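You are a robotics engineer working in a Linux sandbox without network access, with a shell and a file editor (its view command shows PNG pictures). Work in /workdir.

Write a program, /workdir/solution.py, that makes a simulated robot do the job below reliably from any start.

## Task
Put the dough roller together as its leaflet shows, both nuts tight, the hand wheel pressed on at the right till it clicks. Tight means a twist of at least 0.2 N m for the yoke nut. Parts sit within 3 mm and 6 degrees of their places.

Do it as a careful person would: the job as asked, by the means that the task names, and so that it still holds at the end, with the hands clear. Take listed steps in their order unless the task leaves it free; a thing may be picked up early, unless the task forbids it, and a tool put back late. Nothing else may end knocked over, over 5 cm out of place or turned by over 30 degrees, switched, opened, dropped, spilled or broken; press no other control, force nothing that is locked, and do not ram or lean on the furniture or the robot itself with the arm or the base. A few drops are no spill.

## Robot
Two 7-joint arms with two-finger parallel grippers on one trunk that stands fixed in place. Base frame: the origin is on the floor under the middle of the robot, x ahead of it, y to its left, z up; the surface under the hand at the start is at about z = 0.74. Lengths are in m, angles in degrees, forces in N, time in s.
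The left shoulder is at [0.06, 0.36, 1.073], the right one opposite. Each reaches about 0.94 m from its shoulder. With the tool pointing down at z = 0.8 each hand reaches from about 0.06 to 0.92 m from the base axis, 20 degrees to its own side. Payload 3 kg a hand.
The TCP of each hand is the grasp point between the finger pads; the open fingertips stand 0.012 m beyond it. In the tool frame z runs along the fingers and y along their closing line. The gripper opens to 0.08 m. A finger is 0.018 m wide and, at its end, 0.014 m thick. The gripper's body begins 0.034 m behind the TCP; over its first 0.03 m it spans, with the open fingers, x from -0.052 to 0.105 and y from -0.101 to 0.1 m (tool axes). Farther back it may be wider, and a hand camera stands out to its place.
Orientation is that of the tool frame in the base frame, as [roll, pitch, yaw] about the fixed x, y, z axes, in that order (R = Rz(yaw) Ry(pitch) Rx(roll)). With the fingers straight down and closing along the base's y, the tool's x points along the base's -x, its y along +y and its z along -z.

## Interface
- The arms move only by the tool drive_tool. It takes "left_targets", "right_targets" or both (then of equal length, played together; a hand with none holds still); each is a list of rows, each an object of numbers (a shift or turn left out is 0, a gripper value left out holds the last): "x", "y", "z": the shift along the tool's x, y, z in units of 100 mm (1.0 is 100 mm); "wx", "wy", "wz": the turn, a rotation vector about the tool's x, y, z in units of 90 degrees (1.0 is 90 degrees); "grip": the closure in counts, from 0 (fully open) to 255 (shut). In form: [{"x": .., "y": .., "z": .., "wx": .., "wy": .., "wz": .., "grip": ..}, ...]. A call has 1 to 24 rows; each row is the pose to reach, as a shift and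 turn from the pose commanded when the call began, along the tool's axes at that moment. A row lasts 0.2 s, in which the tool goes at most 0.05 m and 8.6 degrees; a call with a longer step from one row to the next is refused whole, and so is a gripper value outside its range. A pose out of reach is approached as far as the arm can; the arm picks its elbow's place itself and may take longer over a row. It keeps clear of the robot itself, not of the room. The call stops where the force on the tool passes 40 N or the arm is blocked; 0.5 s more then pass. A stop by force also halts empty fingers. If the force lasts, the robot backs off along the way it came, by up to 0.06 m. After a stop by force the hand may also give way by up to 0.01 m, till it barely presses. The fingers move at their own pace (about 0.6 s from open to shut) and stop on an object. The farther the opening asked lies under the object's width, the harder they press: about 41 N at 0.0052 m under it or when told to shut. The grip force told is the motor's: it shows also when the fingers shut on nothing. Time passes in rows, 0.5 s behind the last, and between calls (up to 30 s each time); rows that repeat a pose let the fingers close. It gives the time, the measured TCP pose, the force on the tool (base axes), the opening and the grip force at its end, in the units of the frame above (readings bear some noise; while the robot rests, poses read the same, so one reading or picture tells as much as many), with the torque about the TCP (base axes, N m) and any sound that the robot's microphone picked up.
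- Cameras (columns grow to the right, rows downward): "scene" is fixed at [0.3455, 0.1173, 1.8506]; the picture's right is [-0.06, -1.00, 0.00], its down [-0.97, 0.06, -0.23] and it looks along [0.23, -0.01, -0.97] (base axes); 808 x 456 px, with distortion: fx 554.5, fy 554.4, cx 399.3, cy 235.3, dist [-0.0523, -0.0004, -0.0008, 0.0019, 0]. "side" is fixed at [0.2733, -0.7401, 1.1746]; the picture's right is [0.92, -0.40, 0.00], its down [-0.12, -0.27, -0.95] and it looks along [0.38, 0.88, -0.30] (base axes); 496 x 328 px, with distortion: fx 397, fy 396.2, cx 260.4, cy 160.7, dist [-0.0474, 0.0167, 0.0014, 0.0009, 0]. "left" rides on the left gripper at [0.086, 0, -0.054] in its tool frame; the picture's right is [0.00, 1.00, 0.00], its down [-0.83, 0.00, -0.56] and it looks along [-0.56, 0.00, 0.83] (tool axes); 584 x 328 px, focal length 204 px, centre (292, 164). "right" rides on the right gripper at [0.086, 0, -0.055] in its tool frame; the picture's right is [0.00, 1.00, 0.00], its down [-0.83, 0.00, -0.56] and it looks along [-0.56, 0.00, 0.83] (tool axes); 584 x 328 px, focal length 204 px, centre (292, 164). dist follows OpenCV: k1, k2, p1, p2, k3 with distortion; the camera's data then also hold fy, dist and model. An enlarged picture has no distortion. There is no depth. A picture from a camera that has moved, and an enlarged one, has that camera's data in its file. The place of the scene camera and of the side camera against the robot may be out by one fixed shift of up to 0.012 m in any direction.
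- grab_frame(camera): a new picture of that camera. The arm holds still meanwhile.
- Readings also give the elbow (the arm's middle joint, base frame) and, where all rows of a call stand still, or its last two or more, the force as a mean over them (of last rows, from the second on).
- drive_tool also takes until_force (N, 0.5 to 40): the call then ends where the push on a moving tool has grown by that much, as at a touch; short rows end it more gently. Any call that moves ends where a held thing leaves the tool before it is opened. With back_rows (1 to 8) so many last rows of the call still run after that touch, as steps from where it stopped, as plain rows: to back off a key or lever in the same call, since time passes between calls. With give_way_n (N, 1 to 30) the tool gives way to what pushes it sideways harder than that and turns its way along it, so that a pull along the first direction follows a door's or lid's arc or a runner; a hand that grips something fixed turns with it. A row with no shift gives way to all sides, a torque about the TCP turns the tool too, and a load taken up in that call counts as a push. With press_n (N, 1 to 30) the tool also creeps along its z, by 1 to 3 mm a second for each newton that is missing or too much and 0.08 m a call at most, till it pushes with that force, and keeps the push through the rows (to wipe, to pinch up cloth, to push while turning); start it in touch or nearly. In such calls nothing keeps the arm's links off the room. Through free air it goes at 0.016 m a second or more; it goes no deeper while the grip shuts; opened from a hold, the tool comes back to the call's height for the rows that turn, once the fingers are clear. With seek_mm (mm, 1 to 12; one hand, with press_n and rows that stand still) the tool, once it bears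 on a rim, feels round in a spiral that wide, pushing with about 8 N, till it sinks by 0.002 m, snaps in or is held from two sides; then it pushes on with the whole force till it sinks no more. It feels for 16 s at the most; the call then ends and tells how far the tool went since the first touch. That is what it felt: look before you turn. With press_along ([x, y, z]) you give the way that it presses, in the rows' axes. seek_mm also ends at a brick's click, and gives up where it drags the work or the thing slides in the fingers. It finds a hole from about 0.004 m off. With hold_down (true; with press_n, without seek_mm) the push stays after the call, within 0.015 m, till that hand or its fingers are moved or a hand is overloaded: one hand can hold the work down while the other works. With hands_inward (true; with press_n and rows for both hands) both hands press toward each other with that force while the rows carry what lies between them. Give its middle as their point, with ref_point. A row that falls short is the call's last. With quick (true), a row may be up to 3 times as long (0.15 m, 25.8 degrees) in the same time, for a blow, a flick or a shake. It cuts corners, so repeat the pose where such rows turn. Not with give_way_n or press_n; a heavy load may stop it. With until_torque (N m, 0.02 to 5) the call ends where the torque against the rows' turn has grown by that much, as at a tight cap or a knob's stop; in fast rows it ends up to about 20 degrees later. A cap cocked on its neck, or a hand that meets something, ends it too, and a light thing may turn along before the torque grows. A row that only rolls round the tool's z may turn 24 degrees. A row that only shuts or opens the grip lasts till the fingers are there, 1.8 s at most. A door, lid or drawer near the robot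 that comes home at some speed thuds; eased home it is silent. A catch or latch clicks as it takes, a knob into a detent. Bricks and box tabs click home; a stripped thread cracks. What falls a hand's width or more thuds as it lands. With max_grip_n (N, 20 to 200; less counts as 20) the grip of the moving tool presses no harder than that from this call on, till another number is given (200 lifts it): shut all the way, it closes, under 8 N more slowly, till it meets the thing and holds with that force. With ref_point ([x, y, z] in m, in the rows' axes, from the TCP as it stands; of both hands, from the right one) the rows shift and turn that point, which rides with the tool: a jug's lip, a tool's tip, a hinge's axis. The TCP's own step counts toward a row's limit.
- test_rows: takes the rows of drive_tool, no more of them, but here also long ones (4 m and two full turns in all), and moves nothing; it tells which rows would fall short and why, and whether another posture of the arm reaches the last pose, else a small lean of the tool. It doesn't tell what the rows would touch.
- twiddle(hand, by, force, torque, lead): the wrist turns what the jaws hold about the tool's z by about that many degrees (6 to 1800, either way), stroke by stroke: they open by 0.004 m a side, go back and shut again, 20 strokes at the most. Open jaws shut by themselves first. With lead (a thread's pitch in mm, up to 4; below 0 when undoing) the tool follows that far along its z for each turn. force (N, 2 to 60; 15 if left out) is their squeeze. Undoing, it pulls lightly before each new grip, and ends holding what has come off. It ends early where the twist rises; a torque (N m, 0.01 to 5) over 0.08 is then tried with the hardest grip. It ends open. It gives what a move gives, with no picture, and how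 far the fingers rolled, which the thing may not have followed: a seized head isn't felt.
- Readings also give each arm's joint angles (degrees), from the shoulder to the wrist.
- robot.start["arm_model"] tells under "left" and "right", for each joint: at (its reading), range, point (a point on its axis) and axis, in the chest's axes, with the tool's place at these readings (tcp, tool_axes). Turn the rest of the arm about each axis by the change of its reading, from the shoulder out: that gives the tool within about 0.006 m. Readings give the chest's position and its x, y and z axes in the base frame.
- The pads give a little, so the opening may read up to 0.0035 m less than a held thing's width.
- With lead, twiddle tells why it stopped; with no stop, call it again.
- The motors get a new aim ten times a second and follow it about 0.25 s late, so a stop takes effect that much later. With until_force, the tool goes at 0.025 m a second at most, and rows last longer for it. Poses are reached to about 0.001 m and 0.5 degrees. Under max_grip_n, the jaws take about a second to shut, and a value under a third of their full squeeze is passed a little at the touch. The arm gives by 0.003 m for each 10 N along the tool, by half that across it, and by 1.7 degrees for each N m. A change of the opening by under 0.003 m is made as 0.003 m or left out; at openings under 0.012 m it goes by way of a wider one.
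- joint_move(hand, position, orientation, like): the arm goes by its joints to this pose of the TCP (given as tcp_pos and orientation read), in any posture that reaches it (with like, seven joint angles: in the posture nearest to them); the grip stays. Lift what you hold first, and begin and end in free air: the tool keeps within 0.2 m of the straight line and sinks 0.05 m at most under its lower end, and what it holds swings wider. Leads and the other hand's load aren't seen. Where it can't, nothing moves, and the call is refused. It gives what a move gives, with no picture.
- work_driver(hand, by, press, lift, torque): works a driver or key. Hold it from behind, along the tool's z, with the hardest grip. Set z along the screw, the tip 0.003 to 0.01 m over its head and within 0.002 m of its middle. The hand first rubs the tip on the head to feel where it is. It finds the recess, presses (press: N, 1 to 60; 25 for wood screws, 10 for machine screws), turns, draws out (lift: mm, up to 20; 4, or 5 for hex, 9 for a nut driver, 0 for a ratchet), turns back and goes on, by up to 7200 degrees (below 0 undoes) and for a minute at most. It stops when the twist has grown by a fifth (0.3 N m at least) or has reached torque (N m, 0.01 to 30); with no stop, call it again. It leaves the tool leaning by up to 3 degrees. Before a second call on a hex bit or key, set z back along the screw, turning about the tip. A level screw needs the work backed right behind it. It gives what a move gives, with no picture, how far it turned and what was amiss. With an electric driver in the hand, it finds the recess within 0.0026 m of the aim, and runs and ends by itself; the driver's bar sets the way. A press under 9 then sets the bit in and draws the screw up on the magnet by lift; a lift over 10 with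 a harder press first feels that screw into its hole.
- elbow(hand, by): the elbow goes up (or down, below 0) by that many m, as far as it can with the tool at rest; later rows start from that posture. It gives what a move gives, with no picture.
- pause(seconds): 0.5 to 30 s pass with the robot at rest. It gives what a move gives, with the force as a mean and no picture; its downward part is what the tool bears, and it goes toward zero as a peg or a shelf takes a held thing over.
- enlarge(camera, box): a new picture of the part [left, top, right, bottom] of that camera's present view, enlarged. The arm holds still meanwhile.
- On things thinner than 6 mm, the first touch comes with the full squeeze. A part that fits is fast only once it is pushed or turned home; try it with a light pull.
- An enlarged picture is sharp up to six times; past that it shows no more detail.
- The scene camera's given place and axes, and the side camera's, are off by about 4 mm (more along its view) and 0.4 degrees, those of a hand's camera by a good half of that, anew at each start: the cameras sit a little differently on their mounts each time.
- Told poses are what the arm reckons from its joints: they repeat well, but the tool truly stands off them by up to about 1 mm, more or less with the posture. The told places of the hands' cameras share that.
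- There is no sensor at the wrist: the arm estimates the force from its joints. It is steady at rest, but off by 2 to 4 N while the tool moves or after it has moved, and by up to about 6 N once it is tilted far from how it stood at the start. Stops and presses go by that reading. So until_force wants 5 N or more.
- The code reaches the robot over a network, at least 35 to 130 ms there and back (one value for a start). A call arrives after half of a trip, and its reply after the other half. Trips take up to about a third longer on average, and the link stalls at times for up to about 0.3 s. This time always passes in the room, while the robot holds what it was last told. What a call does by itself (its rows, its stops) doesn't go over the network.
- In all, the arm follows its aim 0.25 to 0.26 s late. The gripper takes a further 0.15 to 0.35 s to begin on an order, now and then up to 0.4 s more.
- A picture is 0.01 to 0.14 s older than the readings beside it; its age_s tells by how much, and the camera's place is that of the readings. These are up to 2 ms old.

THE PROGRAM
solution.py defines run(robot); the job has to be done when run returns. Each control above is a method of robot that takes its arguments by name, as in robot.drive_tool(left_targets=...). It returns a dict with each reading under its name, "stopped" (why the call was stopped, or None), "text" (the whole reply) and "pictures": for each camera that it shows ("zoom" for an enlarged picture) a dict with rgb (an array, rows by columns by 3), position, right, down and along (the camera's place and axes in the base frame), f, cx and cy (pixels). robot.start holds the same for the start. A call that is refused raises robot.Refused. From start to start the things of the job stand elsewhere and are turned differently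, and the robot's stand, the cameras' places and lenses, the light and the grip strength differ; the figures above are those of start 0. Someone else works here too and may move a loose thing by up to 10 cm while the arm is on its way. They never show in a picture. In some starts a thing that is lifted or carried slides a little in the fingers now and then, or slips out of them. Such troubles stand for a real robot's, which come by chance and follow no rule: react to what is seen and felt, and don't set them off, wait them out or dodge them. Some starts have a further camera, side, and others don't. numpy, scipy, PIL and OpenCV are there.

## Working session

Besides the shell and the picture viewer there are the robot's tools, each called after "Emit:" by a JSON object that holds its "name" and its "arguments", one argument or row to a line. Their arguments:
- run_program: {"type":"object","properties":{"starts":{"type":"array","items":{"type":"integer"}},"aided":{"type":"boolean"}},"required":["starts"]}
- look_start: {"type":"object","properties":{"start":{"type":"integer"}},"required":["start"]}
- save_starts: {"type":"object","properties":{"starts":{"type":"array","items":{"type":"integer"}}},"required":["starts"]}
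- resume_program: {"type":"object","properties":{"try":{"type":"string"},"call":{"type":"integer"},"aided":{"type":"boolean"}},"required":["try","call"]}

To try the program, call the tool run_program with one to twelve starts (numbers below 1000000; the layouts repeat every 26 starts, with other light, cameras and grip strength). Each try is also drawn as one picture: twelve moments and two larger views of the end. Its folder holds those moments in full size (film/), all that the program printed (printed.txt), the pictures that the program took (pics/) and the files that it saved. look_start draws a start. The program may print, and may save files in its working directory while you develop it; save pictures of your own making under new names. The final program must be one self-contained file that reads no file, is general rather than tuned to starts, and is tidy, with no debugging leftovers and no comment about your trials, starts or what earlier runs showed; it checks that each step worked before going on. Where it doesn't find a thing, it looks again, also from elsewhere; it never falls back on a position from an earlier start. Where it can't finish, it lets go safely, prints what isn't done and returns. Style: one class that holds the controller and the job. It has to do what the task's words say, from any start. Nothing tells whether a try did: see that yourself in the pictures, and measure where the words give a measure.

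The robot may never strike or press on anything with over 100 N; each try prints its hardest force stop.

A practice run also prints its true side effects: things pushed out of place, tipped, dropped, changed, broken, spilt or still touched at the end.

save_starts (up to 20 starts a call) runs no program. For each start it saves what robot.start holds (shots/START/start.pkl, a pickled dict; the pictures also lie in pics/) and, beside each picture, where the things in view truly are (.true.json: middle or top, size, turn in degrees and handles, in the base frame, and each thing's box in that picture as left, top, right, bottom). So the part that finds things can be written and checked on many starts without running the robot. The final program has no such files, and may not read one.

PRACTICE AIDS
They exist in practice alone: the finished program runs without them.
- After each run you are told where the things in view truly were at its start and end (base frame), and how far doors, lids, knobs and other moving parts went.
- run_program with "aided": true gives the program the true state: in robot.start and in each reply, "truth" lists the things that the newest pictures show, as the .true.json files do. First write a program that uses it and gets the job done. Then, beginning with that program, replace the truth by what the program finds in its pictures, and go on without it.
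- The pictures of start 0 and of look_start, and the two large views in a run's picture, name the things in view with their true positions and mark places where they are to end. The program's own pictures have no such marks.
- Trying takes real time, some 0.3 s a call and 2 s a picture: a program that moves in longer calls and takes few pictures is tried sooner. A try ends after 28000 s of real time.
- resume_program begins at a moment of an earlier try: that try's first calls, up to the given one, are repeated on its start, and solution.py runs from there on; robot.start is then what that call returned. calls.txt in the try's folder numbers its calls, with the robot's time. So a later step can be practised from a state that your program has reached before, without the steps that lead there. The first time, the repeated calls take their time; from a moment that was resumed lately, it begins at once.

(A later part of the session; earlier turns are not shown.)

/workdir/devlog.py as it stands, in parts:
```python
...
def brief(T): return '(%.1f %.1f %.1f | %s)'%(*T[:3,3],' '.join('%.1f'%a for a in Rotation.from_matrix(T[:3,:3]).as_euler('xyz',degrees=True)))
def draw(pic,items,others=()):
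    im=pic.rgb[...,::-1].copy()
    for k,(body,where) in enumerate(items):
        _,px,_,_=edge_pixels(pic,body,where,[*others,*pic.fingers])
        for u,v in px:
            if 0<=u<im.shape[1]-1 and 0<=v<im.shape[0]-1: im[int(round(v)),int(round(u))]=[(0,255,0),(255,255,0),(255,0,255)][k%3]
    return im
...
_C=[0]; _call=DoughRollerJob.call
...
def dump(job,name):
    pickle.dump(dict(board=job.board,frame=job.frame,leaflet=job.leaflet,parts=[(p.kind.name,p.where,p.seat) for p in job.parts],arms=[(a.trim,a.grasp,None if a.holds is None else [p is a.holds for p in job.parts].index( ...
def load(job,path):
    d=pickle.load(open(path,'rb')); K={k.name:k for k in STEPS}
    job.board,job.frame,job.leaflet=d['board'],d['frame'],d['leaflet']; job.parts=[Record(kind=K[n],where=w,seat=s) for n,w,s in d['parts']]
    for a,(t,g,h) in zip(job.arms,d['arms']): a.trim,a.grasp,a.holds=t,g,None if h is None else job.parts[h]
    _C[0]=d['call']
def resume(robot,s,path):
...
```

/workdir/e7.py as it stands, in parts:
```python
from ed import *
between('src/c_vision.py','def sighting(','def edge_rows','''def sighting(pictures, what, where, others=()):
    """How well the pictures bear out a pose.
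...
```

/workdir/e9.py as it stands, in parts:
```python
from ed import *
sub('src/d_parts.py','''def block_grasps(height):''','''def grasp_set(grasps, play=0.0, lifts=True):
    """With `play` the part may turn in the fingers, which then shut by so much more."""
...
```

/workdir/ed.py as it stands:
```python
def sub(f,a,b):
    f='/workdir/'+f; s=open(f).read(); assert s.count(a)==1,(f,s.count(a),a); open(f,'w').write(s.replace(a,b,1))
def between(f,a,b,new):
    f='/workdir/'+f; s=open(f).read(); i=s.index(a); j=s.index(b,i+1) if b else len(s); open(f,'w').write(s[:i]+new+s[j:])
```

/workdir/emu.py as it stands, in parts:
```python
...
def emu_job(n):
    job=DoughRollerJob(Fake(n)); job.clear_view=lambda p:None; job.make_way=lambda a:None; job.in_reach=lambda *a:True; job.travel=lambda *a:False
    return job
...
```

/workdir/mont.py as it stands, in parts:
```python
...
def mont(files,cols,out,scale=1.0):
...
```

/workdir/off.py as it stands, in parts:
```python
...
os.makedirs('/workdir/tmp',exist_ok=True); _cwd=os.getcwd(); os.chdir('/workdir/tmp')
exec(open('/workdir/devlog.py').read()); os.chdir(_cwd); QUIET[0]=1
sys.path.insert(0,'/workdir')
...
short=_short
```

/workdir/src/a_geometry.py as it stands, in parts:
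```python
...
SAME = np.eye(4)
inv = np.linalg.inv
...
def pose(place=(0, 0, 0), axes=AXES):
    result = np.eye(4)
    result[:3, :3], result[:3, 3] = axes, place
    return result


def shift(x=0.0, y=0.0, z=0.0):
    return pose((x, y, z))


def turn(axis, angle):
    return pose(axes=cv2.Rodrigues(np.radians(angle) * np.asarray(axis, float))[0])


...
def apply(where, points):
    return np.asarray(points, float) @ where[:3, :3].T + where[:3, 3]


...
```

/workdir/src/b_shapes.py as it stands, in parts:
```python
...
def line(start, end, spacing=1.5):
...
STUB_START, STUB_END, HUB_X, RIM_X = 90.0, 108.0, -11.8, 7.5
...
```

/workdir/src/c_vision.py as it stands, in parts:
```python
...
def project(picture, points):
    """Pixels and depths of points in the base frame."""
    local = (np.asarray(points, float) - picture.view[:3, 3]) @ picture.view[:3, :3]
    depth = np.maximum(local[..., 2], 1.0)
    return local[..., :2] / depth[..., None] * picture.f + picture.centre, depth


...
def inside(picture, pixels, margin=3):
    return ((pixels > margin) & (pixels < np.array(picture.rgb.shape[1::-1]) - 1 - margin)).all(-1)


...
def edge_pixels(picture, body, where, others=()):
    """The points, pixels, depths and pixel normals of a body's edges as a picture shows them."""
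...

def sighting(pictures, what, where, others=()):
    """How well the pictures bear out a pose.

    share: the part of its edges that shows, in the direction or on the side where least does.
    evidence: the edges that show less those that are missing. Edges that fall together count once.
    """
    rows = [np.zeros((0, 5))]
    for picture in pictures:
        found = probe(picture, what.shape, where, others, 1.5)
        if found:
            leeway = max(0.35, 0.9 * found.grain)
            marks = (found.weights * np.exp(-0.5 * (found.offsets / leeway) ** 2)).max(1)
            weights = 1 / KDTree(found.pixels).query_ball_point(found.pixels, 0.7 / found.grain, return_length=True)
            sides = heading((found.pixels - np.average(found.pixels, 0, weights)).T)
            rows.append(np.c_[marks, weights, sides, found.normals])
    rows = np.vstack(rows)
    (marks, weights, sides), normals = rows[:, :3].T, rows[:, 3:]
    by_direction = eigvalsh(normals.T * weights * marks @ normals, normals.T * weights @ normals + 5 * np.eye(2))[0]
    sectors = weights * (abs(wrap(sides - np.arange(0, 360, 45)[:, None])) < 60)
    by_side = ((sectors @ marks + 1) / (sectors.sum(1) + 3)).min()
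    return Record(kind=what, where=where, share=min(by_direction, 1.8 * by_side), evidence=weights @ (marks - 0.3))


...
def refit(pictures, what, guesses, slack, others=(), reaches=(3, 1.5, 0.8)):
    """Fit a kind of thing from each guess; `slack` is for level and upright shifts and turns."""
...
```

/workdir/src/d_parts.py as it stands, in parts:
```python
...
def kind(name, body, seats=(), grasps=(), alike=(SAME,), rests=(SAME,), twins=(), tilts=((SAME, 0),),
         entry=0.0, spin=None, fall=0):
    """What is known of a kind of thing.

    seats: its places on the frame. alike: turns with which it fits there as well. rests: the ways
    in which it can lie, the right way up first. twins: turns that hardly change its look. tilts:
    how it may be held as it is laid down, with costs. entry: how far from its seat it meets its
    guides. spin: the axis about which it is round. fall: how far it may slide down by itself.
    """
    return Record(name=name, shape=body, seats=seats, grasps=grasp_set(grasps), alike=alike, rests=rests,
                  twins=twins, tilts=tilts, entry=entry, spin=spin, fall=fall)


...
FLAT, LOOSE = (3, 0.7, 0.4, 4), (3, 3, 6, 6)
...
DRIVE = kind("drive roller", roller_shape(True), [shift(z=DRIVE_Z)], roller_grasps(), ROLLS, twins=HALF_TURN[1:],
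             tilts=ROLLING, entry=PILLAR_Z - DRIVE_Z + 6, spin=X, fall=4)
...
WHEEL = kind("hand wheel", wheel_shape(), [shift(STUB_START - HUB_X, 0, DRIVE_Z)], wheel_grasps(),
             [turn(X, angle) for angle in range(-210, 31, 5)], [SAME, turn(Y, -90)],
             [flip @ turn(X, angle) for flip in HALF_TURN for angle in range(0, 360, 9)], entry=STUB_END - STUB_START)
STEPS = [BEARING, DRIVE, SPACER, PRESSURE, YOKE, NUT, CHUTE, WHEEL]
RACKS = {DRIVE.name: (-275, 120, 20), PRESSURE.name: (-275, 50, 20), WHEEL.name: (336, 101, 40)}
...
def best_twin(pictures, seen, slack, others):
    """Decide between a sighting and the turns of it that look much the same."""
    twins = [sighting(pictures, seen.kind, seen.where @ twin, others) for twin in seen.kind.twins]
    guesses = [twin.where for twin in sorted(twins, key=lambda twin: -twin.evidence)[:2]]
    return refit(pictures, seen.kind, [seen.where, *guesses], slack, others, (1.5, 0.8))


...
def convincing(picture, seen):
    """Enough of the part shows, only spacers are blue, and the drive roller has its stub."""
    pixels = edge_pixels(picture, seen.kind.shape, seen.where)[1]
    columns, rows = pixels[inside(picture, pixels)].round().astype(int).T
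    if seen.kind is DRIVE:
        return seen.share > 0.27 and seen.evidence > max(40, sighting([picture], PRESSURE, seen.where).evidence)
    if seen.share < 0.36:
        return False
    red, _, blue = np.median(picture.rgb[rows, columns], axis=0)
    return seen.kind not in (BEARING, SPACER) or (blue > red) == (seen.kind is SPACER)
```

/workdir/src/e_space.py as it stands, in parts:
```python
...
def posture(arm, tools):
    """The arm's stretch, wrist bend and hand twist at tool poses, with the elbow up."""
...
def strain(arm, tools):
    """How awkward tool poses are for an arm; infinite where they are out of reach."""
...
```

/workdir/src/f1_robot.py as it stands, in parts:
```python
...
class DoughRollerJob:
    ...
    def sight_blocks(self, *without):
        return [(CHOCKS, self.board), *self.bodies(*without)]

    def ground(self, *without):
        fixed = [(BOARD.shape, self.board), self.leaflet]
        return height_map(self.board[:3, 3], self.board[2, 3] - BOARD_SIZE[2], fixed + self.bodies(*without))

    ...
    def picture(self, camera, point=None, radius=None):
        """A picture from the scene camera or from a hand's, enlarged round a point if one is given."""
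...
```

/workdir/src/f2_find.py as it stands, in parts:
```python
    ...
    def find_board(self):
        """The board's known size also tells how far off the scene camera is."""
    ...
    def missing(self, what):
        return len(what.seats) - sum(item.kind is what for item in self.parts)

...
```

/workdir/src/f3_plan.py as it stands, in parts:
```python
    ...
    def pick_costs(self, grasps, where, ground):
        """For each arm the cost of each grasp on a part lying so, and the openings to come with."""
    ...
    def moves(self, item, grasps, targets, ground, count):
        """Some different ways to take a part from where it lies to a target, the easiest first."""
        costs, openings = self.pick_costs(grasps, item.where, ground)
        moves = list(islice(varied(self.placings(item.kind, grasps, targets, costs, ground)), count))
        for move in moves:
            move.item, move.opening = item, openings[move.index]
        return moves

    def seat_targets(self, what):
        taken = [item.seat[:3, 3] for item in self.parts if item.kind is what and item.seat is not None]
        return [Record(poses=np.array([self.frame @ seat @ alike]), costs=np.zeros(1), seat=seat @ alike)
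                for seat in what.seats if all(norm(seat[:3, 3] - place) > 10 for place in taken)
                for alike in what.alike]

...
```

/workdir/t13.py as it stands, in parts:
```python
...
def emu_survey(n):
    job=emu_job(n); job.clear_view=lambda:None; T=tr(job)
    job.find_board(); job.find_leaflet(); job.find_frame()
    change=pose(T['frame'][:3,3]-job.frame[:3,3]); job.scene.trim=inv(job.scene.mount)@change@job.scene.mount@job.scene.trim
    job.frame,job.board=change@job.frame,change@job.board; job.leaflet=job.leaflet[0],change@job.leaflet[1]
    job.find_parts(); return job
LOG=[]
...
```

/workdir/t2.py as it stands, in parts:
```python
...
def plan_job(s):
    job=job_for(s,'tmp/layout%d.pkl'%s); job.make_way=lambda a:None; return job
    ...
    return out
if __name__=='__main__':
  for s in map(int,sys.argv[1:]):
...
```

```bash
cd /workdir && cat > t3.py <<'EOF'
from t2 import *
def fill(job,upto):
    for what in STEPS[:STEPS.index(upto)]:
        for p in job.parts:
            if p.kind is what: p.seat=job.seat_targets(what)[0].seat
def why(s,what):
    job=plan_job(s); fill(job,what); item=[p for p in job.parts if p.kind is what][0]
    g=job.ground(item); tools=item.where@what.grasps.tools
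    st=np.array([strain(a,tools) for a in job.arms]); c,o=job.pick_costs(what.grasps,item.where,g)
    print(s,what.name,'world',brief(item.where),'in board',brief(inv(job.board)@item.where),'frame',brief(job.frame),'reach',np.isfinite(st).sum(1),'free',np.isfinite(c).sum(1),'min stretch',[posture(a,tools)[0][tools[:,2,2]<-.4].min().round() for a in job.arms])
    for side in (0,1):
        for i in np.argsort(c[side])[:3]:
            if np.isfinite(c[side,i]): print('   ',side,'%.1f'%c[side,i],'w',what.grasps.widths[i],brief(tools[i]),np.round(posture(job.arms[side],tools[i])))
    ms=job.moves(item,what.grasps,job.seat_targets(what),g,3)
    print('   direct',[short(m) for m in ms])
    return job,item
if __name__=='__main__':
    for s in range(13): why(s,WHEEL)
EOF
export OMP_NUM_THREADS=1; python3 t3.py 2>&1 | cut -c1-330
```

```text
0 hand wheel world (745.6 -265.8 791.5 | -0.1 0.3 -89.9) in board (336.6 102.1 39.5 | -0.1 0.3 0.2) frame (687.0 64.0 752.0 | 0.0 0.0 140.8) reach [  0 324] free [  0 259] min stretch [np.float64(732.0), np.float64(509.0)]
    1 0.0 w 15 (717.3 -266.0 818.3 | 179.7 -0.1 -179.9) [578.  53.  -8.]
    1 0.0 w 15 (727.1 -266.0 826.6 | 179.7 -0.1 -179.9) [587.  54.  -8.]
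    1 0.0 w 15 (733.0 -266.1 829.3 | 179.7 -0.1 -179.9) [593.  55.  -8.]
   direct ['<move right cost 0.8 lift 0.0 open 27 grasp (24.0 35.0 4.6 | 180.0 -24.0 180.0) seat S(101.8 0.0 66.7 | 0.0 0.0 0.0)>', '<move right cost 0.8 lift 0.0 open 27 grasp (24.0 33.8 4.4 | 163.7 -23.1 -173.4) seat S(101.8 0.0 66.7 | -10.0 0.0 0.0)>', '<move right cost 1.1 lift 0.0 open 27 grasp (22.7 35.0 5.0 | 180.0 -8.0 1
1 hand wheel world (481.0 -291.4 791.5 | -54.0 0.2 -134.9) in board (336.7 102.1 39.5 | -54.0 0.2 -0.1) frame (668.0 -4.0 752.0 | 0.0 0.0 -134.8) reach [115 388] free [111 209] min stretch [np.float64(582.0), np.float64(313.0)]
    0 0.0 w 15 (458.9 -269.6 815.2 | 179.8 6.0 135.1) [640.  54.  14.]
    0 0.0 w 15 (465.2 -275.9 824.4 | 179.8 6.0 135.1) [648.  56.  14.]
    0 0.0 w 15 (469.2 -279.8 827.7 | 179.8 6.0 135.1) [653.  58.  14.]
    1 0.0 w 15 (491.7 -302.3 828.3 | -179.8 4.0 -44.9) [358.  36. 133.]
    1 0.0 w 15 (491.7 -302.3 828.3 | 179.8 -4.0 135.1) [358.  36. -47.]
    1 0.0 w 15 (495.7 -306.3 825.1 | -179.8 4.0 -44.9) [362.  35. 133.]
   direct []
2 hand wheel world (645.9 -266.2 791.6 | -54.0 0.3 -89.9) in board (337.3 102.8 39.6 | -54.0 0.3 0.2) frame (531.0 69.0 752.0 | 0.0 0.0 -3.0) reach [ 95 340] free [ 76 186] min stretch [np.float64(678.0), np.float64(416.0)]
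    0 1.8 w 15 (608.2 -266.3 803.0 | -179.6 -36.0 -0.2) [ 689.   49. -105.]
    0 1.8 w 15 (610.3 -266.3 809.1 | -179.6 -36.0 -0.2) [ 689.   49. -105.]
    0 1.8 w 15 (609.9 -266.3 808.7 | -179.6 -46.0 -0.2) [682.  46. -93.]
    1 0.0 w 15 (661.2 -266.4 828.4 | 179.7 -4.0 -179.9) [536.  53.  -8.]
    1 0.0 w 15 (666.8 -266.3 825.2 | 179.7 -4.0 -179.9) [542.  53.  -8.]
    1 0.0 w 15 (619.5 -266.4 820.3 | 179.7 -4.0 -179.9) [495.  48.  -8.]
   direct []
3 hand wheel world (444.4 -466.8 791.5 | -99.0 -0.1 -135.3) in board (337.6 102.5 39.5 | -99.0 -0.1 -0.2) frame (657.0 -204.0 752.0 | 0.0 0.0 135.5) reach [ 52 295] free [ 38 228] min stretch [np.float64(696.0), np.float64(262.0)]
    0 3.6 w 15 (418.4 -440.5 805.8 | 179.9 -41.0 -45.2) [ 701.   30. -138.]
    0 3.6 w 15 (418.4 -440.5 805.8 | -179.9 41.0 134.8) [701.  30.  42.]
    0 3.6 w 15 (420.3 -442.4 811.7 | -179.9 41.0 134.8) [702.  30.  42.]
    1 0.0 w 15 (427.7 -449.9 822.4 | -179.9 -9.0 134.7) [322.  39. -24.]
    1 0.0 w 15 (427.7 -449.9 822.4 | 179.9 9.0 -45.3) [322.  39. 156.]
    1 0.0 w 15 (435.5 -457.7 829.0 | -179.9 -9.0 134.7) [331.  41. -24.]
   direct []
4 hand wheel world (482.4 -291.0 791.4 | -0.1 0.5 -134.8) in board (338.2 102.7 39.4 | -0.1 0.5 0.2) frame (687.0 -14.0 752.0 | 0.0 0.0 -59.6) reach [214 477] free [153 302] min stretch [np.float64(581.0), np.float64(313.0)]
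    0 0.0 w 15 (462.1 -271.3 818.3 | 179.5 -0.1 135.2) [663.  65.  13.]
    0 0.1 w 15 (459.2 -268.2 812.9 | 179.5 9.9 135.2) [627.  48.  15.]
    0 0.1 w 15 (468.7 -277.9 826.4 | 179.5 9.9 135.2) [639.  51.  15.]
    1 0.0 w 11 (492.2 -330.8 796.1 | 179.9 -7.5 -134.8) [372.  36.  34.]
    1 0.1 w 15 (473.6 -282.7 829.2 | 179.5 -10.1 135.3) [356.  40. -43.]
    1 0.1 w 15 (473.6 -282.7 829.2 | -179.5 10.1 -44.7) [356.  40. 137.]
   direct ['<move right cost 2.5 lift 0.0 open 27 grasp (24.2 37.0 7.4 | -164.4 -15.4 175.8) seat S(101.8 0.0 66.7 | 30.0 0.0 0.0)>', '<move right cost 3.4 lift 0.0 open 27 grasp (22.7 37.5 4.3 | -149.8 -6.9 176.0) seat S(101.8 0.0 66.7 | 30.0 0.0 0.0)>', '<move right cost 4.1 lift 0.0 open 27 grasp (24.2 35.0 7.7 | 180.0 -16.0 
5 hand wheel world (545.1 82.5 791.6 | -0.0 0.2 -90.3) in board (336.3 101.5 39.6 | -0.0 0.2 -0.2) frame (475.0 420.0 752.0 | 0.0 0.0 -90.1) reach [462 388] free [387 319] min stretch [np.float64(402.0), np.float64(500.0)]
    0 0.0 w 15 (563.6 82.3 826.6 | 179.8 -0.0 179.7) [489.  44.  29.]
    0 0.0 w 15 (563.6 82.3 826.6 | -179.8 0.0 -0.3) [ 489.   44. -151.]
    0 0.0 w 15 (532.5 82.4 829.4 | -179.8 0.0 -0.3) [ 462.   42. -150.]
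    1 0.0 w 15 (563.6 82.3 826.6 | 179.8 -0.0 179.7) [583.  54. -41.]
    1 0.0 w 15 (563.6 82.3 826.6 | -179.8 0.0 -0.3) [583.  54. 139.]
    1 0.0 w 15 (573.5 82.2 818.4 | -179.8 0.0 -0.3) [591.  54. 139.]
   direct ['<move left cost 0.2 lift 0.0 open 27 grasp (22.7 35.0 5.0 | 180.0 -8.0 180.0) seat S(101.8 0.0 66.7 | -15.0 0.0 0.0)>', '<move left cost 0.2 lift 0.0 open 27 grasp (22.7 36.3 4.8 | -164.9 -7.7 177.9) seat S(101.8 0.0 66.7 | 15.0 0.0 0.0)>', '<move right cost 0.4 lift 0.0 open 27 grasp (22.7 36.3 4.8 | 164.9 7.7 -2.1)
6 hand wheel world (542.2 48.2 791.4 | -72.0 0.4 -90.2) in board (337.6 103.0 39.4 | -72.0 0.4 0.2) frame (413.0 382.0 752.0 | 0.0 0.0 4.9) reach [309 278] free [229 216] min stretch [np.float64(420.0), np.float64(477.0)]
    0 0.0 w 15 (530.9 48.0 829.6 | -179.6 2.0 -0.2) [ 485.   46. -148.]
    0 0.0 w 15 (525.0 48.0 827.1 | -179.6 2.0 -0.2) [ 480.   45. -147.]
    0 0.0 w 15 (556.2 47.9 828.7 | 179.6 -2.0 179.8) [506.  48.  31.]
    1 0.0 w 15 (525.0 48.0 827.1 | -179.6 2.0 -0.2) [536.  50. 140.]
    1 0.0 w 15 (530.9 48.0 829.6 | -179.6 2.0 -0.2) [541.  51. 141.]
    1 0.0 w 15 (556.2 47.9 828.7 | 179.6 -2.0 179.8) [560.  53. -38.]
   direct []
7 hand wheel world (445.8 -326.8 791.2 | -0.0 -0.1 -135.0) in board (338.1 98.1 39.2 | -0.0 -0.1 -0.2) frame (616.0 -103.0 752.0 | 0.0 0.0 38.5) reach [218 487] free [158 311] min stretch [np.float64(593.0), np.float64(274.0)]
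    0 0.1 w 15 (422.8 -303.7 812.6 | 179.9 -10.0 -45.0) [ 639.   49. -161.]
    0 0.1 w 15 (422.8 -303.7 812.6 | -179.9 10.0 135.0) [639.  49.  19.]
    0 0.1 w 15 (432.4 -313.3 826.2 | 179.9 -10.0 -45.0) [ 651.   52. -162.]
    1 0.1 w 15 (468.9 -349.8 812.6 | 179.9 10.0 -45.1) [351.  39. 144.]
    1 0.1 w 15 (468.9 -349.8 812.6 | -179.9 -10.0 134.9) [351.  39. -36.]
    1 0.1 w 15 (437.3 -318.2 828.9 | -179.9 -10.0 134.9) [319.  39. -39.]
   direct ['<move right cost 0.9 lift 0.0 open 27 grasp (22.0 37.1 7.7 | 165.0 0.0 -0.0) seat S(101.8 0.0 66.7 | -15.0 0.0 0.0)>', '<move right cost 1.2 lift 0.0 open 27 grasp (22.0 37.5 4.3 | 150.0 0.0 0.0) seat S(101.8 0.0 66.7 | 0.0 0.0 0.0)>', '<move right cost 2.1 lift 0.0 open 27 grasp (22.7 37.5 4.3 | 149.8 6.9 -4.0) seat
8 hand wheel world (544.1 32.5 791.6 | -0.0 0.4 -90.4) in board (336.3 100.0 39.6 | -0.0 0.4 -0.2) frame (506.0 404.0 752.0 | 0.0 0.0 -176.8) reach [443 418] free [274 301] min stretch [np.float64(428.0), np.float64(467.0)]
    0 0.0 w 15 (572.5 32.2 818.4 | -179.6 0.0 -0.4) [ 523.   47. -147.]
    0 0.0 w 15 (572.5 32.2 818.4 | 179.6 -0.0 179.6) [523.  47.  33.]
    0 0.0 w 15 (531.5 32.4 829.4 | -179.6 0.0 -0.4) [ 488.   44. -145.]
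    1 0.0 w 15 (562.6 32.2 826.7 | 179.6 -0.0 179.6) [550.  50. -38.]
    1 0.0 w 15 (562.6 32.2 826.7 | -179.6 0.0 -0.4) [550.  50. 142.]
    1 0.0 w 15 (572.5 32.2 818.4 | 179.6 -0.0 179.6) [559.  50. -37.]
   direct ['<move right cost 0.7 lift 0.0 open 27 grasp (24.2 37.0 7.4 | 164.4 15.4 -4.2) seat S(101.8 0.0 66.7 | 5.0 0.0 0.0)>', '<move right cost 0.7 lift 0.0 open 27 grasp (22.7 37.5 4.3 | 149.8 6.9 -4.0) seat S(101.8 0.0 66.7 | 20.0 0.0 0.0)>', '<move left cost 0.8 lift 0.0 open 27 grasp (22.0 36.3 4.8 | -165.0 0.0 -180.0) s
9 hand wheel world (481.9 -292.7 791.4 | -0.1 0.1 -134.8) in board (336.5 101.5 39.4 | -0.1 0.1 -0.2) frame (668.0 -4.0 752.0 | 0.0 0.0 -134.6) reach [211 476] free [146 380] min stretch [np.float64(581.0), np.float64(313.0)]
    0 0.0 w 15 (461.8 -272.8 818.3 | 179.9 -0.1 135.2) [664.  66.  13.]
    0 0.1 w 15 (458.8 -269.9 812.9 | 179.9 9.9 135.2) [628.  48.  15.]
    0 0.1 w 15 (468.4 -279.4 826.4 | 179.9 9.9 135.2) [640.  51.  15.]
    1 0.0 w 11 (491.7 -332.5 796.2 | 179.9 -7.9 -134.8) [373.  37.  33.]
    1 0.1 w 15 (473.3 -284.3 829.1 | 179.9 -10.1 135.2) [357.  41. -43.]
    1 0.1 w 15 (473.3 -284.3 829.1 | -179.9 10.1 -44.8) [357.  41. 137.]
   direct ['<move right cost 0.6 lift 0.0 open 27 grasp (23.1 37.1 7.7 | 164.9 7.7 -2.1) seat S(101.8 0.0 66.7 | 20.0 0.0 0.0)>', '<move right cost 0.6 lift 0.0 open 27 grasp (22.7 37.5 4.3 | 149.8 6.9 -4.0) seat S(101.8 0.0 66.7 | 30.0 0.0 0.0)>', '<move right cost 0.7 lift 0.0 open 27 grasp (23.4 36.2 4.6 | 164.4 15.4 -4.2) se
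10 hand wheel world (481.3 -293.0 791.5 | -0.1 0.2 -134.8) in board (337.8 99.7 39.5 | -0.1 0.2 -0.0) frame (668.0 -4.0 752.0 | 0.0 0.0 -134.8) reach [211 476] free [152 306] min stretch [np.float64(581.0), np.float64(312.0)]
    0 0.0 w 15 (461.2 -273.1 818.3 | 179.8 -0.1 135.2) [663.  65.  13.]
    0 0.1 w 15 (458.2 -270.1 813.0 | 179.8 9.9 135.2) [628.  48.  15.]
    0 0.1 w 15 (467.8 -279.7 826.5 | 179.8 9.9 135.2) [640.  51.  15.]
    1 0.0 w 11 (491.1 -332.8 796.3 | 179.9 -7.8 -134.8) [372.  36.  33.]
    1 0.1 w 15 (472.6 -284.5 829.2 | -179.8 10.1 -44.8) [355.  40. 137.]
    1 0.1 w 15 (504.4 -316.0 812.9 | 179.8 -10.1 135.2) [386.  41. -39.]
   direct ['<move right cost 0.6 lift 0.0 open 27 grasp (23.1 37.1 7.7 | 164.9 7.7 -2.1) seat S(101.8 0.0 66.7 | 20.0 0.0 0.0)>', '<move right cost 0.6 lift 0.0 open 27 grasp (22.7 37.5 4.3 | 149.8 6.9 -4.0) seat S(101.8 0.0 66.7 | 30.0 0.0 0.0)>', '<move right cost 0.7 lift 0.0 open 27 grasp (23.4 36.2 4.6 | 164.4 15.4 -4.2) se
11 hand wheel world (747.5 -265.9 791.5 | -0.2 0.0 -89.8) in board (336.4 103.2 39.5 | -0.2 0.0 -0.2) frame (675.0 70.0 752.0 | 0.0 0.0 -89.6) reach [  0 325] free [  0 233] min stretch [np.float64(733.0), np.float64(510.0)]
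    1 0.0 w 15 (766.1 -265.9 826.5 | 180.0 -0.2 -179.8) [626.  60.  -7.]
    1 0.0 w 15 (776.0 -265.8 818.2 | 180.0 -0.2 -179.8) [637.  61.  -7.]
    1 0.0 w 15 (719.3 -266.0 818.3 | 180.0 -0.2 -179.8) [581.  53.  -8.]
   direct ['<move right cost 0.7 lift 0.0 open 27 grasp (24.0 35.0 4.6 | 180.0 24.0 0.0) seat S(101.8 0.0 66.7 | 0.0 0.0 0.0)>', '<move right cost 0.8 lift 0.0 open 27 grasp (24.0 33.8 4.4 | -163.7 23.1 6.6) seat S(101.8 0.0 66.7 | -15.0 0.0 0.0)>', '<move right cost 1.3 lift 0.0 open 27 grasp (24.6 35.0 4.2 | 180.0 -32.0 180.0)
12 hand wheel world (594.3 84.6 791.3 | -90.0 0.1 -90.1) in board (338.0 99.2 39.3 | -90.0 0.1 0.0) frame (525.0 420.0 752.0 | 0.0 0.0 -90.4) reach [247 198] free [214 183] min stretch [np.float64(438.0), np.float64(529.0)]
    0 0.0 w 15 (575.8 84.6 826.4 | -179.9 0.0 -0.1) [ 499.   45. -152.]
    0 0.0 w 15 (575.8 84.6 826.4 | 179.9 -0.0 179.9) [499.  45.  28.]
    0 0.0 w 15 (565.9 84.7 818.1 | 179.9 -0.0 179.9) [491.  43.  28.]
    1 0.0 w 15 (575.8 84.6 826.4 | 179.9 -0.0 179.9) [594.  55. -41.]
    1 0.0 w 15 (575.8 84.6 826.4 | -179.9 0.0 -0.1) [594.  55. 139.]
    1 0.0 w 15 (565.9 84.7 818.1 | 179.9 -0.0 179.9) [587.  54. -41.]
   direct []
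```

```bash
cd /workdir && cat > t18.py <<'EOF'
from emu import *
ims=[]
for n in [1,2,3,6,12,0]:
    job=emu_job(n); load(job,'tmp/layout%d.pkl'%n)
    job.scene.trim=pickle.load(open('tmp/layout%d.pkl'%n,'rb')).get('scene',SAME)
    job.find_board() if False else None
    item=[p for p in job.parts if p.kind is WHEEL][0]
    pic=job.picture(job.scene,item.where[:3,3],75)
    others=job.sight_blocks(item)
    rough=job.board@pose(RACKS[WHEEL.name])
    s0=refit([pic],WHEEL,[rough],(6,3,2,4),others,(6,3,1.5,.8))
    s1=best_twin([pic],s0,FLAT,others)
    print(n,s0.share,s0.evidence,s1.share,s1.evidence,brief(inv(job.board)@s1.where))
    print('  ',[round(sighting([pic],WHEEL,s0.where@turn(X,a),others).evidence) for a in range(-180,180,9)])
    ims.append(draw(pic,[(WHEEL.shape,s1.where)],others)[60:400,200:600])
mont(ims,3,'v/m.png',1)
EOF
export OMP_NUM_THREADS=1; python3 t18.py; cat t13.py
```

```text
1 0.1268409885244215 8.184342093371377 0.14383773322287768 13.483350353594405 (331.4 102.7 41.0 | -71.8 1.4 -2.6)
   [4, 6, 6, 9, 9, 9, 10, 9, 11, 9, 12, 12, 13, 12, 13, 10, 11, 12, 10, 9, 8, 6, 7, 5, 6, 4, 5, 6, 4, 6, 3, 6, 4, 5, 5, 5, 5, 5, 4, 7]
2 0.17757039538092925 -32.11859663577425 0.18247211729823254 -30.516113389443642 (334.4 102.9 41.1 | -0.5 6.0 2.8)
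   [-36, -38, -35, -36, -34, -33, -30, -32, -30, -31, -28, -30, -29, -30, -29, -28, -31, -28, -32, -32, -32, -34, -31, -36, -37, -34, -31, -36, -39, -36, -36, -38, -37, -38, -37, -36, -37, -37, -37, -36]
3 0.45876894132108814 90.3967156882116 0.45937287464955706 90.49414789883505 (340.7 99.2 41.1 | -0.7 0.2 -0.1)
   [80, 84, 83, 84, 83, 83, 87, 86, 86, 88, 87, 89, 88, 89, 86, 87, 90, 87, 88, 85, 90, 84, 84, 83, 81, 84, 81, 80, 81, 79, 81, 81, 81, 81, 80, 80, 81, 82, 81, 82]
6 0.502639397559274 78.54327296632852 0.5044581177771551 78.93151418436412 (332.9 99.0 38.1 | -1.5 0.4 0.2)
   [70, 70, 71, 72, 75, 74, 76, 76, 78, 77, 77, 79, 79, 81, 78, 78, 78, 77, 77, 75, 79, 72, 71, 72, 70, 76, 70, 71, 70, 68, 71, 69, 72, 72, 71, 69, 70, 71, 71, 70]
12 0.5748576546215404 109.40722894609092 0.5747540218829436 109.5200646304878 (339.3 102.5 39.9 | -0.9 0.4 -0.3)
   [98, 99, 101, 102, 105, 104, 103, 106, 104, 106, 106, 104, 105, 104, 104, 104, 105, 103, 100, 104, 109, 105, 100, 97, 97, 98, 98, 98, 97, 98, 96, 97, 97, 97, 98, 98, 96, 98, 96, 99]
0 0.17652760241342919 -39.27833956894653 0.17670539183437636 -39.32932007760015 (336.9 100.4 40.8 | 0.1 1.7 -0.0)
   [-44, -44, -46, -43, -44, -40, -42, -40, -41, -37, -38, -38, -39, -38, -38, -38, -39, -41, -39, -43, -39, -44, -45, -44, -46, -41, -45, -47, -45, -46, -45, -46, -47, -45, -47, -44, -47, -45, -47, -46]
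from emu import *
def tr(job):
    T=truths(job); out={}
    for t in T:
        c=np.array(t['centre'])*1000; W=shift(*c)@turn(Z,t['yaw'])
        if t['name']=='roller frame': out['frame']=shift(z=-66)@W
        if t['name']=='drive roller': out['board']=W@turn(Z,-90)@shift(-9)@shift(275,-120,-20)
    return out
def emu_survey(n):
    job=emu_job(n); job.clear_view=lambda:None; T=tr(job)
    job.find_board(); job.find_leaflet(); job.find_frame()
    change=pose(T['frame'][:3,3]-job.frame[:3,3]); job.scene.trim=inv(job.scene.mount)@change@job.scene.mount@job.scene.trim
    job.frame,job.board=change@job.frame,change@job.board; job.leaflet=job.leaflet[0],change@job.leaflet[1]
    job.find_parts(); return job
LOG=[]
_conv=convincing
def convincing(p,s):
    r=_conv(p,s); LOG.append((s,r,p)); return r
import off; off.convincing=convincing
if __name__=='__main__':
  for n in map(int,sys.argv[1:]):
    t0=time.time(); LOG.clear(); job=emu_survey(n); out=[]; T=truths(job)
    for s,r,p in LOG:
        c=apply(s.where,{DRIVE.name:(9,0,0),WHEEL.name:(10,0,0)}.get(s.kind.name,(0,0,0)))
        t=min(T,key=lambda t:norm(np.array(t['centre'])*1000-c)); d=c-np.array(t['centre'])*1000; ok=KN.get(t['name']) is s.kind and norm(d)<15
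        used=any(i.where is s.where for i in job.parts)
        tilt=np.degrees(np.arccos(abs(s.where[2,2]))); 
        if ok: out.append('%s%s %.2f/%.0f d%.0f'%('' if used else '~',s.kind.name[:3],s.share,s.evidence,norm(d))+(' tilt %.0f/%.0f'%(tilt,t['tilt']) if s.kind not in(DRIVE,PRESSURE,WHEEL) and max(tilt,t['tilt'])>3 else '')+(' UPSIDE' if s.where[2,2]<-.5 else ''))
        elif used or s.share>0.25 and 'earing' not in t['name']: out.append('[%s %s %.2f%s]'%('WRONG' if used else 'x',s.kind.name[:3],s.share,' on '+t['name'][-6:] if norm(d)<40 else ''))
    print(n,'%.0fs %dpics'%(time.time()-t0,job.robot.n),'MISSING' if len(job.parts)<13 else '',' | '.join(out),flush=True)
    dump(job,'tmp/layout%d.pkl'%n)
```

View /workdir/v/m.png

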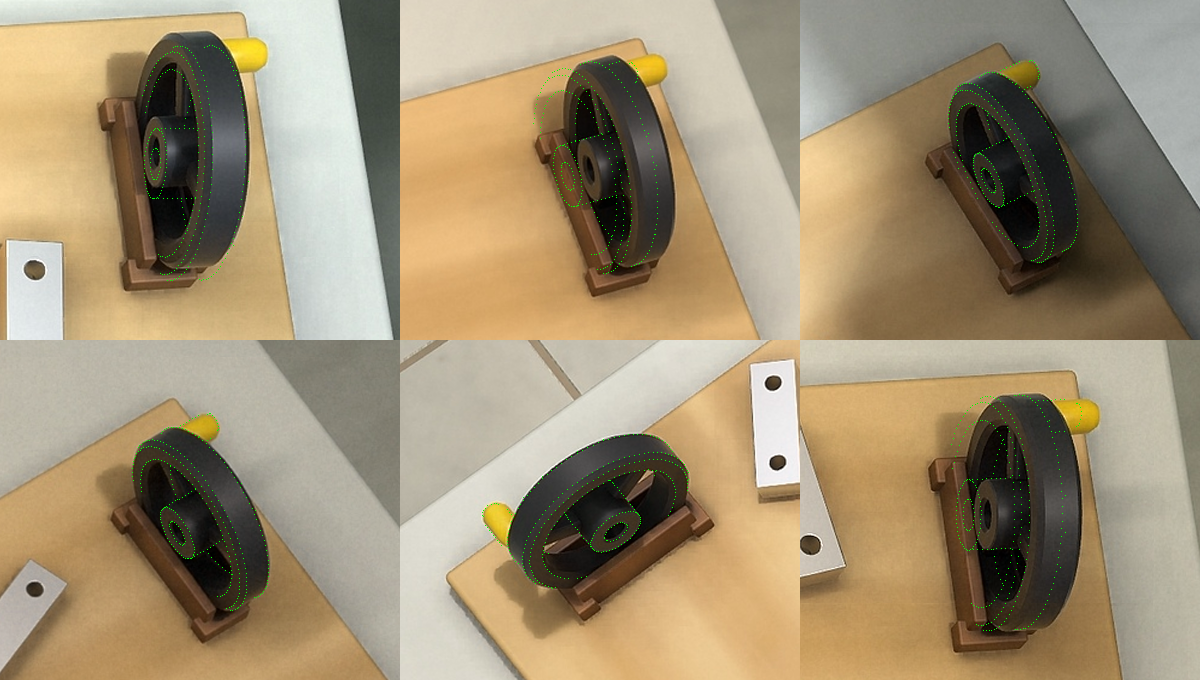

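```bash
cd /workdir && python3 - <<'EOF'
from ed import *
sub('src/c_vision.py','''def sighting(pictures, what, where, others=()):
    """How well the pictures bear out a pose.

    share: the part of its edges that shows, in the direction or on the side where least does.
    evidence: the edges that show less those that are missing. Edges that fall together count once.
    """
''','''def colours(picture, points):
    """Red, green and blue at those of the points that are in the picture."""
    pixels = project(picture, points)[0]
    columns, rows = pixels[inside(picture, pixels)].round().astype(int).T
    return picture.rgb[rows, columns].T.astype(float)


def yellow_count(picture, points):
    red, green, blue = colours(picture, points)
    return ((blue < 0.42 * green) & (green > 0.68 * red) & (red > 60)).sum()


def sighting(pictures, what, where, others=()):
    """How well the pictures bear out a pose.

    share: the part of its edges that shows, in the direction or on the side where least does.
    evidence: the edges that show less those that are missing, and yellow paint where it belongs.
    Edges that fall together count once.
    """
''')
sub('src/c_vision.py','''    return Record(kind=what, where=where, share=min(by_direction, 1.8 * by_side), evidence=weights @ (marks - 0.3))
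''','''    paint_seen = sum(yellow_count(picture, apply(where, what.yellow)) for picture in pictures)
    return Record(kind=what, where=where, share=min(by_direction, 1.8 * by_side),
                  evidence=weights @ (marks - 0.3) + 2 * paint_seen)
''')
sub('src/d_parts.py','entry=0.0, spin=None, fall=0):','entry=0.0, spin=None, fall=0, yellow=np.empty((0, 3))):')
sub('src/d_parts.py','''fall: how far it may slide down by itself.
''','''fall: how far it may slide down by itself.
    yellow: points where it is painted so.
''')
sub('src/d_parts.py','spin=spin, fall=fall)','spin=spin, fall=fall, yellow=yellow)')
sub('src/d_parts.py','''for angle in range(0, 360, 9)], entry=STUB_END - STUB_START)''','''for angle in range(0, 360, 9)], entry=STUB_END - STUB_START,
             yellow=line((12, 35, 0), (30, 35, 0))[:, :3])''')
between('src/d_parts.py','''    pixels = edge_pixels(picture, seen.kind.shape, seen.where)[1]
    columns''','''    if seen.kind is DRIVE''','')
sub('src/d_parts.py','np.median(picture.rgb[rows, columns], axis=0)','np.median(colours(picture, edge_pixels(picture, seen.kind.shape, seen.where)[0]), axis=1)')
sub('devlog.py',"leaflet=job.leaflet,parts","leaflet=job.leaflet,scene=job.scene.trim,field=job.field,parts")
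sub('devlog.py',"    _C[0]=d['call']","    _C[0]=d['call']; job.scene.trim=d.get('scene',SAME); job.field=d.get('field',job.field)")
EOF
export OMP_NUM_THREADS=1; (python3 t13.py 0 1 2 3 4 5 6 > tmp/o1.txt 2>&1 &  python3 t13.py 7 8 9 10 11 12 > tmp/o2.txt 2>&1; wait); cat tmp/o1.txt tmp/o2.txt | grep -o '^[0-9]* [0-9]*s [0-9]*pics \(MISSING\)\?\|han [^|]*\|WRONG[^|]*' | paste -sd' '; python3 t3.py | grep -v '^    [01]' | cut -c1-150 | grep -o 'in board ([^)]*)\|direct.\{30\}\|direct \[\]' | paste - -
```

```text
0 13s 26pics  han 0.51/115 d1  1 11s 26pics  han 0.52/124 d1  2 15s 27pics  han 0.50/112 d1  3 11s 26pics  han 0.45/100 d1  4 22s 37pics  han 0.51/85 d3  5 47s 37pics MISSING han 0.26/106 d2  6 14s 25pics  han 0.40/83 d3  7 15s 27pics  han 0.57/133 d1  8 15s 27pics  han 0.44/116 d2  9 16s 27pics  han 0.47/113 d2  10 12s 25pics  han 0.50/130 d2  11 14s 27pics  han 0.49/111 d2  12 15s 27pics  han 0.52/117 d2 
in board (336.6 102.1 39.5 | -0.1 0.3 0.2)	direct ['<move right cost 0.8 lift 0
in board (336.7 102.1 39.5 | -0.0 0.2 -0.1)	direct ['<move right cost 0.6 lift 0
in board (337.4 102.8 39.6 | -0.1 0.3 0.2)	direct ['<move right cost 0.4 lift 0
in board (337.6 102.5 39.5 | -0.1 -0.1 -0.1)	direct ['<move right cost 0.7 lift 0
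in board (338.2 102.7 39.4 | -0.1 0.5 0.2)	direct ['<move right cost 2.5 lift 0Traceback (most recent call last):
  File "/workdir/t3.py", line 18, in <module>
    for s in range(13): why(s,WHEEL)
                        ~~~^^^^^^^^^
  File "/workdir/t3.py", line 7, in why
    job=plan_job(s); fill(job,what); item=[p for p in job.parts if p.kind is what][0]
                                          ~~~~~~~~~~~~~~~~~~~~~~~~~~~~~~~~~~~~~~~~^^^
IndexError: list index out of range
```

```bash
cd /workdir && cat > t18.py <<'EOF'
from t13 import *
n=int(sys.argv[1]); job=emu_survey(n)
ims=[]
for s,r,p in LOG:
    if s.kind is WHEEL:
        print(s.share,s.evidence,r,brief(inv(job.board)@s.where)); ims.append(draw(p,[(WHEEL.shape,s.where)],job.sight_blocks())[20:440,150:650])
mont(ims[:3],3,'v/m.png',1)
EOF
export OMP_NUM_THREADS=1; python3 t18.py 5
```

```text
0.26323512709502245 105.61742111979339 False (336.4 102.1 39.6 | 36.0 0.1 0.1)
0.17862137537541345 -20.77196091812051 False (-52.6 -263.8 26.5 | -16.8 14.9 90.0)
0.089687378131527 -44.56482525841679 False (-50.4 -177.4 28.1 | -167.8 -1.0 -83.7)
0.04177530509956834 -32.271210306478686 False (247.7 -156.5 40.4 | 14.1 -13.4 -91.4)
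0.03784166019471971 -7.933345337892947 False (-48.4 -50.3 40.0 | 0.8 3.1 90.0)
0.10907771720246322 -3.572654232173533 False (298.6 -111.6 39.3 | 21.5 8.0 167.5)
0.04119360664959436 -38.64709533699401 False (338.2 -168.1 39.9 | 15.9 10.4 93.2)
0.03655032259785506 0.4282324007868622 False (332.8 175.2 28.4 | -0.7 6.0 -90.3)
0.027442888158584613 -36.26949134112786 False (-344.8 -171.9 28.7 | -19.4 9.3 92.5)
0.10958148215141374 35.257590304900134 False (439.9 -263.7 26.9 | 15.8 14.9 89.9)
0.014432398827583221 -55.741248446050065 False (134.7 -61.5 39.6 | 0.0 0.7 144.7)
```

View /workdir/v/m.png

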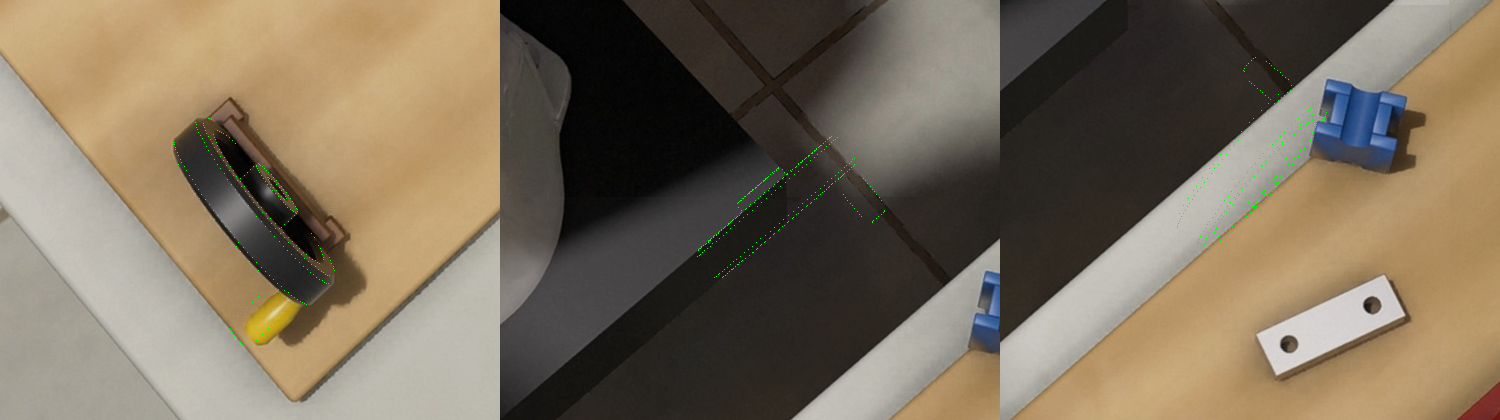

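```bash
cd /workdir && cat > t19.py <<'EOF'
from emu import *
for n in range(13):
    job=emu_job(n); load(job,'tmp/layout%d.pkl'%n)
    W=[p.where for p in job.parts if p.kind is WHEEL]
    W=W[0] if W else job.board@shift(336.4,102.1,39.6)
    pic=job.picture(job.scene,W[:3,3],75)
    c=colours(pic,apply(W,WHEEL.yellow)); 
    r=c[2]/c[1]; g=c[1]/c[0]
    rgb=pic.rgb.reshape(-1,3).astype(float); m=(rgb[:,0]>60)&(rgb[:,1]>.68*rgb[:,0]); q=rgb[m,2]/rgb[m,1]
    print(n,np.round(r,2),np.round(np.median(g),2),'hist',np.histogram(q,[0,.1,.2,.25,.3,.35,.4,.45,.5,.6])[0])
EOF
export OMP_NUM_THREADS=1; python3 t19.py
```

```text
0 [0.83 1.   0.92 0.95 0.4  0.33 0.25 0.19 0.18 0.17 0.12 0.12] 0.82 hist [   5  718  134  104   56   64   60   75 3942]
1 [0.93 0.98 0.93 1.   0.41 0.41 0.34 0.25 0.22 0.19 0.19 0.2 ] 0.91 hist [   0  371  336  128   79   64   78  149 2769]
2 [0.92 0.94 0.91 0.9  0.38 0.46 0.29 0.25 0.22 0.18 0.16 0.16] 0.81 hist [  0 416 152  90  64  59  51  70 721]
3 [0.97 1.   0.97 1.03 0.6  0.39 0.26 0.23 0.12 0.19 0.17 0.16] 0.84 hist [  0 307 130  76  43  40  38  48 695]
4 [0.77 0.82 0.9  0.93 0.95 0.97 0.9  0.97 0.95 0.95 0.9  0.52] 1.0 hist [  12   31   22   15   28   22   21   53 6699]
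5 [0.34 0.36 0.35 0.4  0.41 0.36 0.33 0.33 0.3  0.24 0.25 0.23] 0.86 hist [  0 464 388 243 168 152 126 124 812]
6 [0.27 0.41 0.2  0.19 0.16 0.17 0.18 0.16 0.16 0.33 0.77 0.9 ] 0.82 hist [  0 316  98  56  42  44  59  69 381]
7 [0.22 0.29 0.27 0.27 0.24 0.23 0.23 0.25 0.24 0.22 0.23 0.25] 1.0 hist [  20  404  254  369  203 1167 1164 1017 2268]
8 [0.41 0.48 0.46 0.56 0.62 0.59 0.47 0.37 0.31 0.27 0.25 0.23] 0.85 hist [   8  869  320  266  184  233  191  159 5296]
9 [1.   0.51 0.53 0.43 0.38 0.41 0.34 0.27 0.21 0.18 0.2  0.18] 0.82 hist [  1 411 188 130  80  57  70  44 346]
10 [0.47 0.27 0.29 0.28 0.27 0.25 0.23 0.18 0.19 0.18 0.16 0.16] 0.83 hist [  2 661 455 212 167 114  92 111 939]
11 [0.98 1.16 1.18 0.65 0.64 0.4  0.33 0.26 0.24 0.21 0.17 0.16] 0.86 hist [   6  394  130  151  101  100  209  175 1052]
12 [0.   0.39 0.3  0.29 0.26 0.27 0.26 0.24 0.24 0.25 0.24 0.33] 0.86 hist [  40  203  285  276 1051 1350  476 1376 1945]
```

```bash
cd /workdir && python3 - <<'EOF'
from ed import *
between('src/c_vision.py','def colours(','def sighting(','''def colours(picture, points):
    """Red, green and blue at those of the points that are in the picture."""
    pixels = project(picture, points)[0]
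    columns, rows = pixels[inside(picture, pixels)].round().astype(int).T
    return picture.rgb[rows, columns]


def yellow_count(picture, points):
    """How many of the points are yellower than almost all of the picture."""
    there, all_over = (rgb @ (0, 1, -1) / (rgb.sum(-1) + 40.0) for rgb in (colours(picture, points), picture.rgb[::9, ::9]))
    return (there > np.percentile(all_over, 95) + 0.04).sum()


''')
sub('src/c_vision.py','for picture in pictures)\n    return Record(kind','for picture in pictures if len(what.yellow))\n    return Record(kind')
sub('src/d_parts.py','seen.where)[0]), axis=1)','seen.where)[0]), axis=0)')
sub('src/d_parts.py','''    if seen.share < 0.36:
        return False''','''    if seen.share < (0.22 if seen.evidence > 80 else 0.36):
        return False''')
EOF
export OMP_NUM_THREADS=1; (python3 t13.py 0 1 2 3 4 5 6 > tmp/o1.txt 2>&1 &  python3 t13.py 7 8 9 10 11 12 > tmp/o2.txt 2>&1; wait); cat tmp/o1.txt tmp/o2.txt | grep -o '^[0-9]* [0-9]*s [0-9]*pics \(MISSING\)\?\|han [^|]*\|WRONG[^|]*' | paste -sd' '; python3 t3.py | grep -v '^    [01]' | cut -c1-150 | grep -o 'in board ([^)]*)\|direct.\{30\}\|direct \[\]' | paste - -
```

```text
0 11s 26pics  han 0.51/117 d1  1 10s 26pics  han 0.52/124 d1  2 14s 27pics  han 0.50/112 d1  3 10s 26pics  han 0.45/102 d1  4 20s 37pics  han 0.49/91 d3  5 14s 26pics  han 0.39/112 d2  6 13s 25pics  han 0.42/82 d3  7 13s 27pics  han 0.57/133 d1  8 13s 27pics  han 0.44/124 d2  9 15s 27pics  han 0.47/117 d2  10 11s 25pics  han 0.50/132 d2  11 13s 27pics  han 0.47/115 d2  12 15s 27pics  han 0.52/117 d2 
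in board (336.6 102.1 39.5 | -0.1 0.3 0.2)	direct ['<move right cost 0.8 lift 0
in board (336.7 102.1 39.5 | -0.0 0.2 -0.1)	direct ['<move right cost 0.6 lift 0
in board (337.4 102.8 39.6 | -0.1 0.3 0.2)	direct ['<move right cost 0.4 lift 0
in board (337.6 102.5 39.5 | -0.1 -0.1 -0.1)	direct ['<move right cost 0.7 lift 0
in board (338.2 102.7 39.4 | 8.9 0.4 0.2)	direct ['<move right cost 3.1 lift 0
in board (336.3 101.5 39.6 | -0.0 0.2 -0.2)	direct ['<move left cost 0.2 lift 0.
in board (337.6 102.9 39.4 | -0.1 0.4 0.2)	direct ['<move left cost 0.1 lift 0.
in board (338.1 98.2 39.2 | 9.0 -0.2 -0.2)	direct ['<move right cost 0.9 lift 0
in board (336.3 100.0 39.6 | -0.0 0.4 -0.2)	direct ['<move right cost 0.7 lift 0
in board (336.5 101.5 39.4 | -0.1 0.1 -0.2)	direct ['<move right cost 0.6 lift 0
in board (337.8 99.7 39.5 | -0.1 0.2 -0.0)	direct ['<move right cost 0.6 lift 0
in board (336.4 103.2 39.5 | 8.9 -0.0 -0.1)	direct ['<move right cost 0.3 lift 0
in board (338.0 99.2 39.3 | 9.0 0.1 -0.1)	direct ['<move left cost 0.0 lift 0.
```

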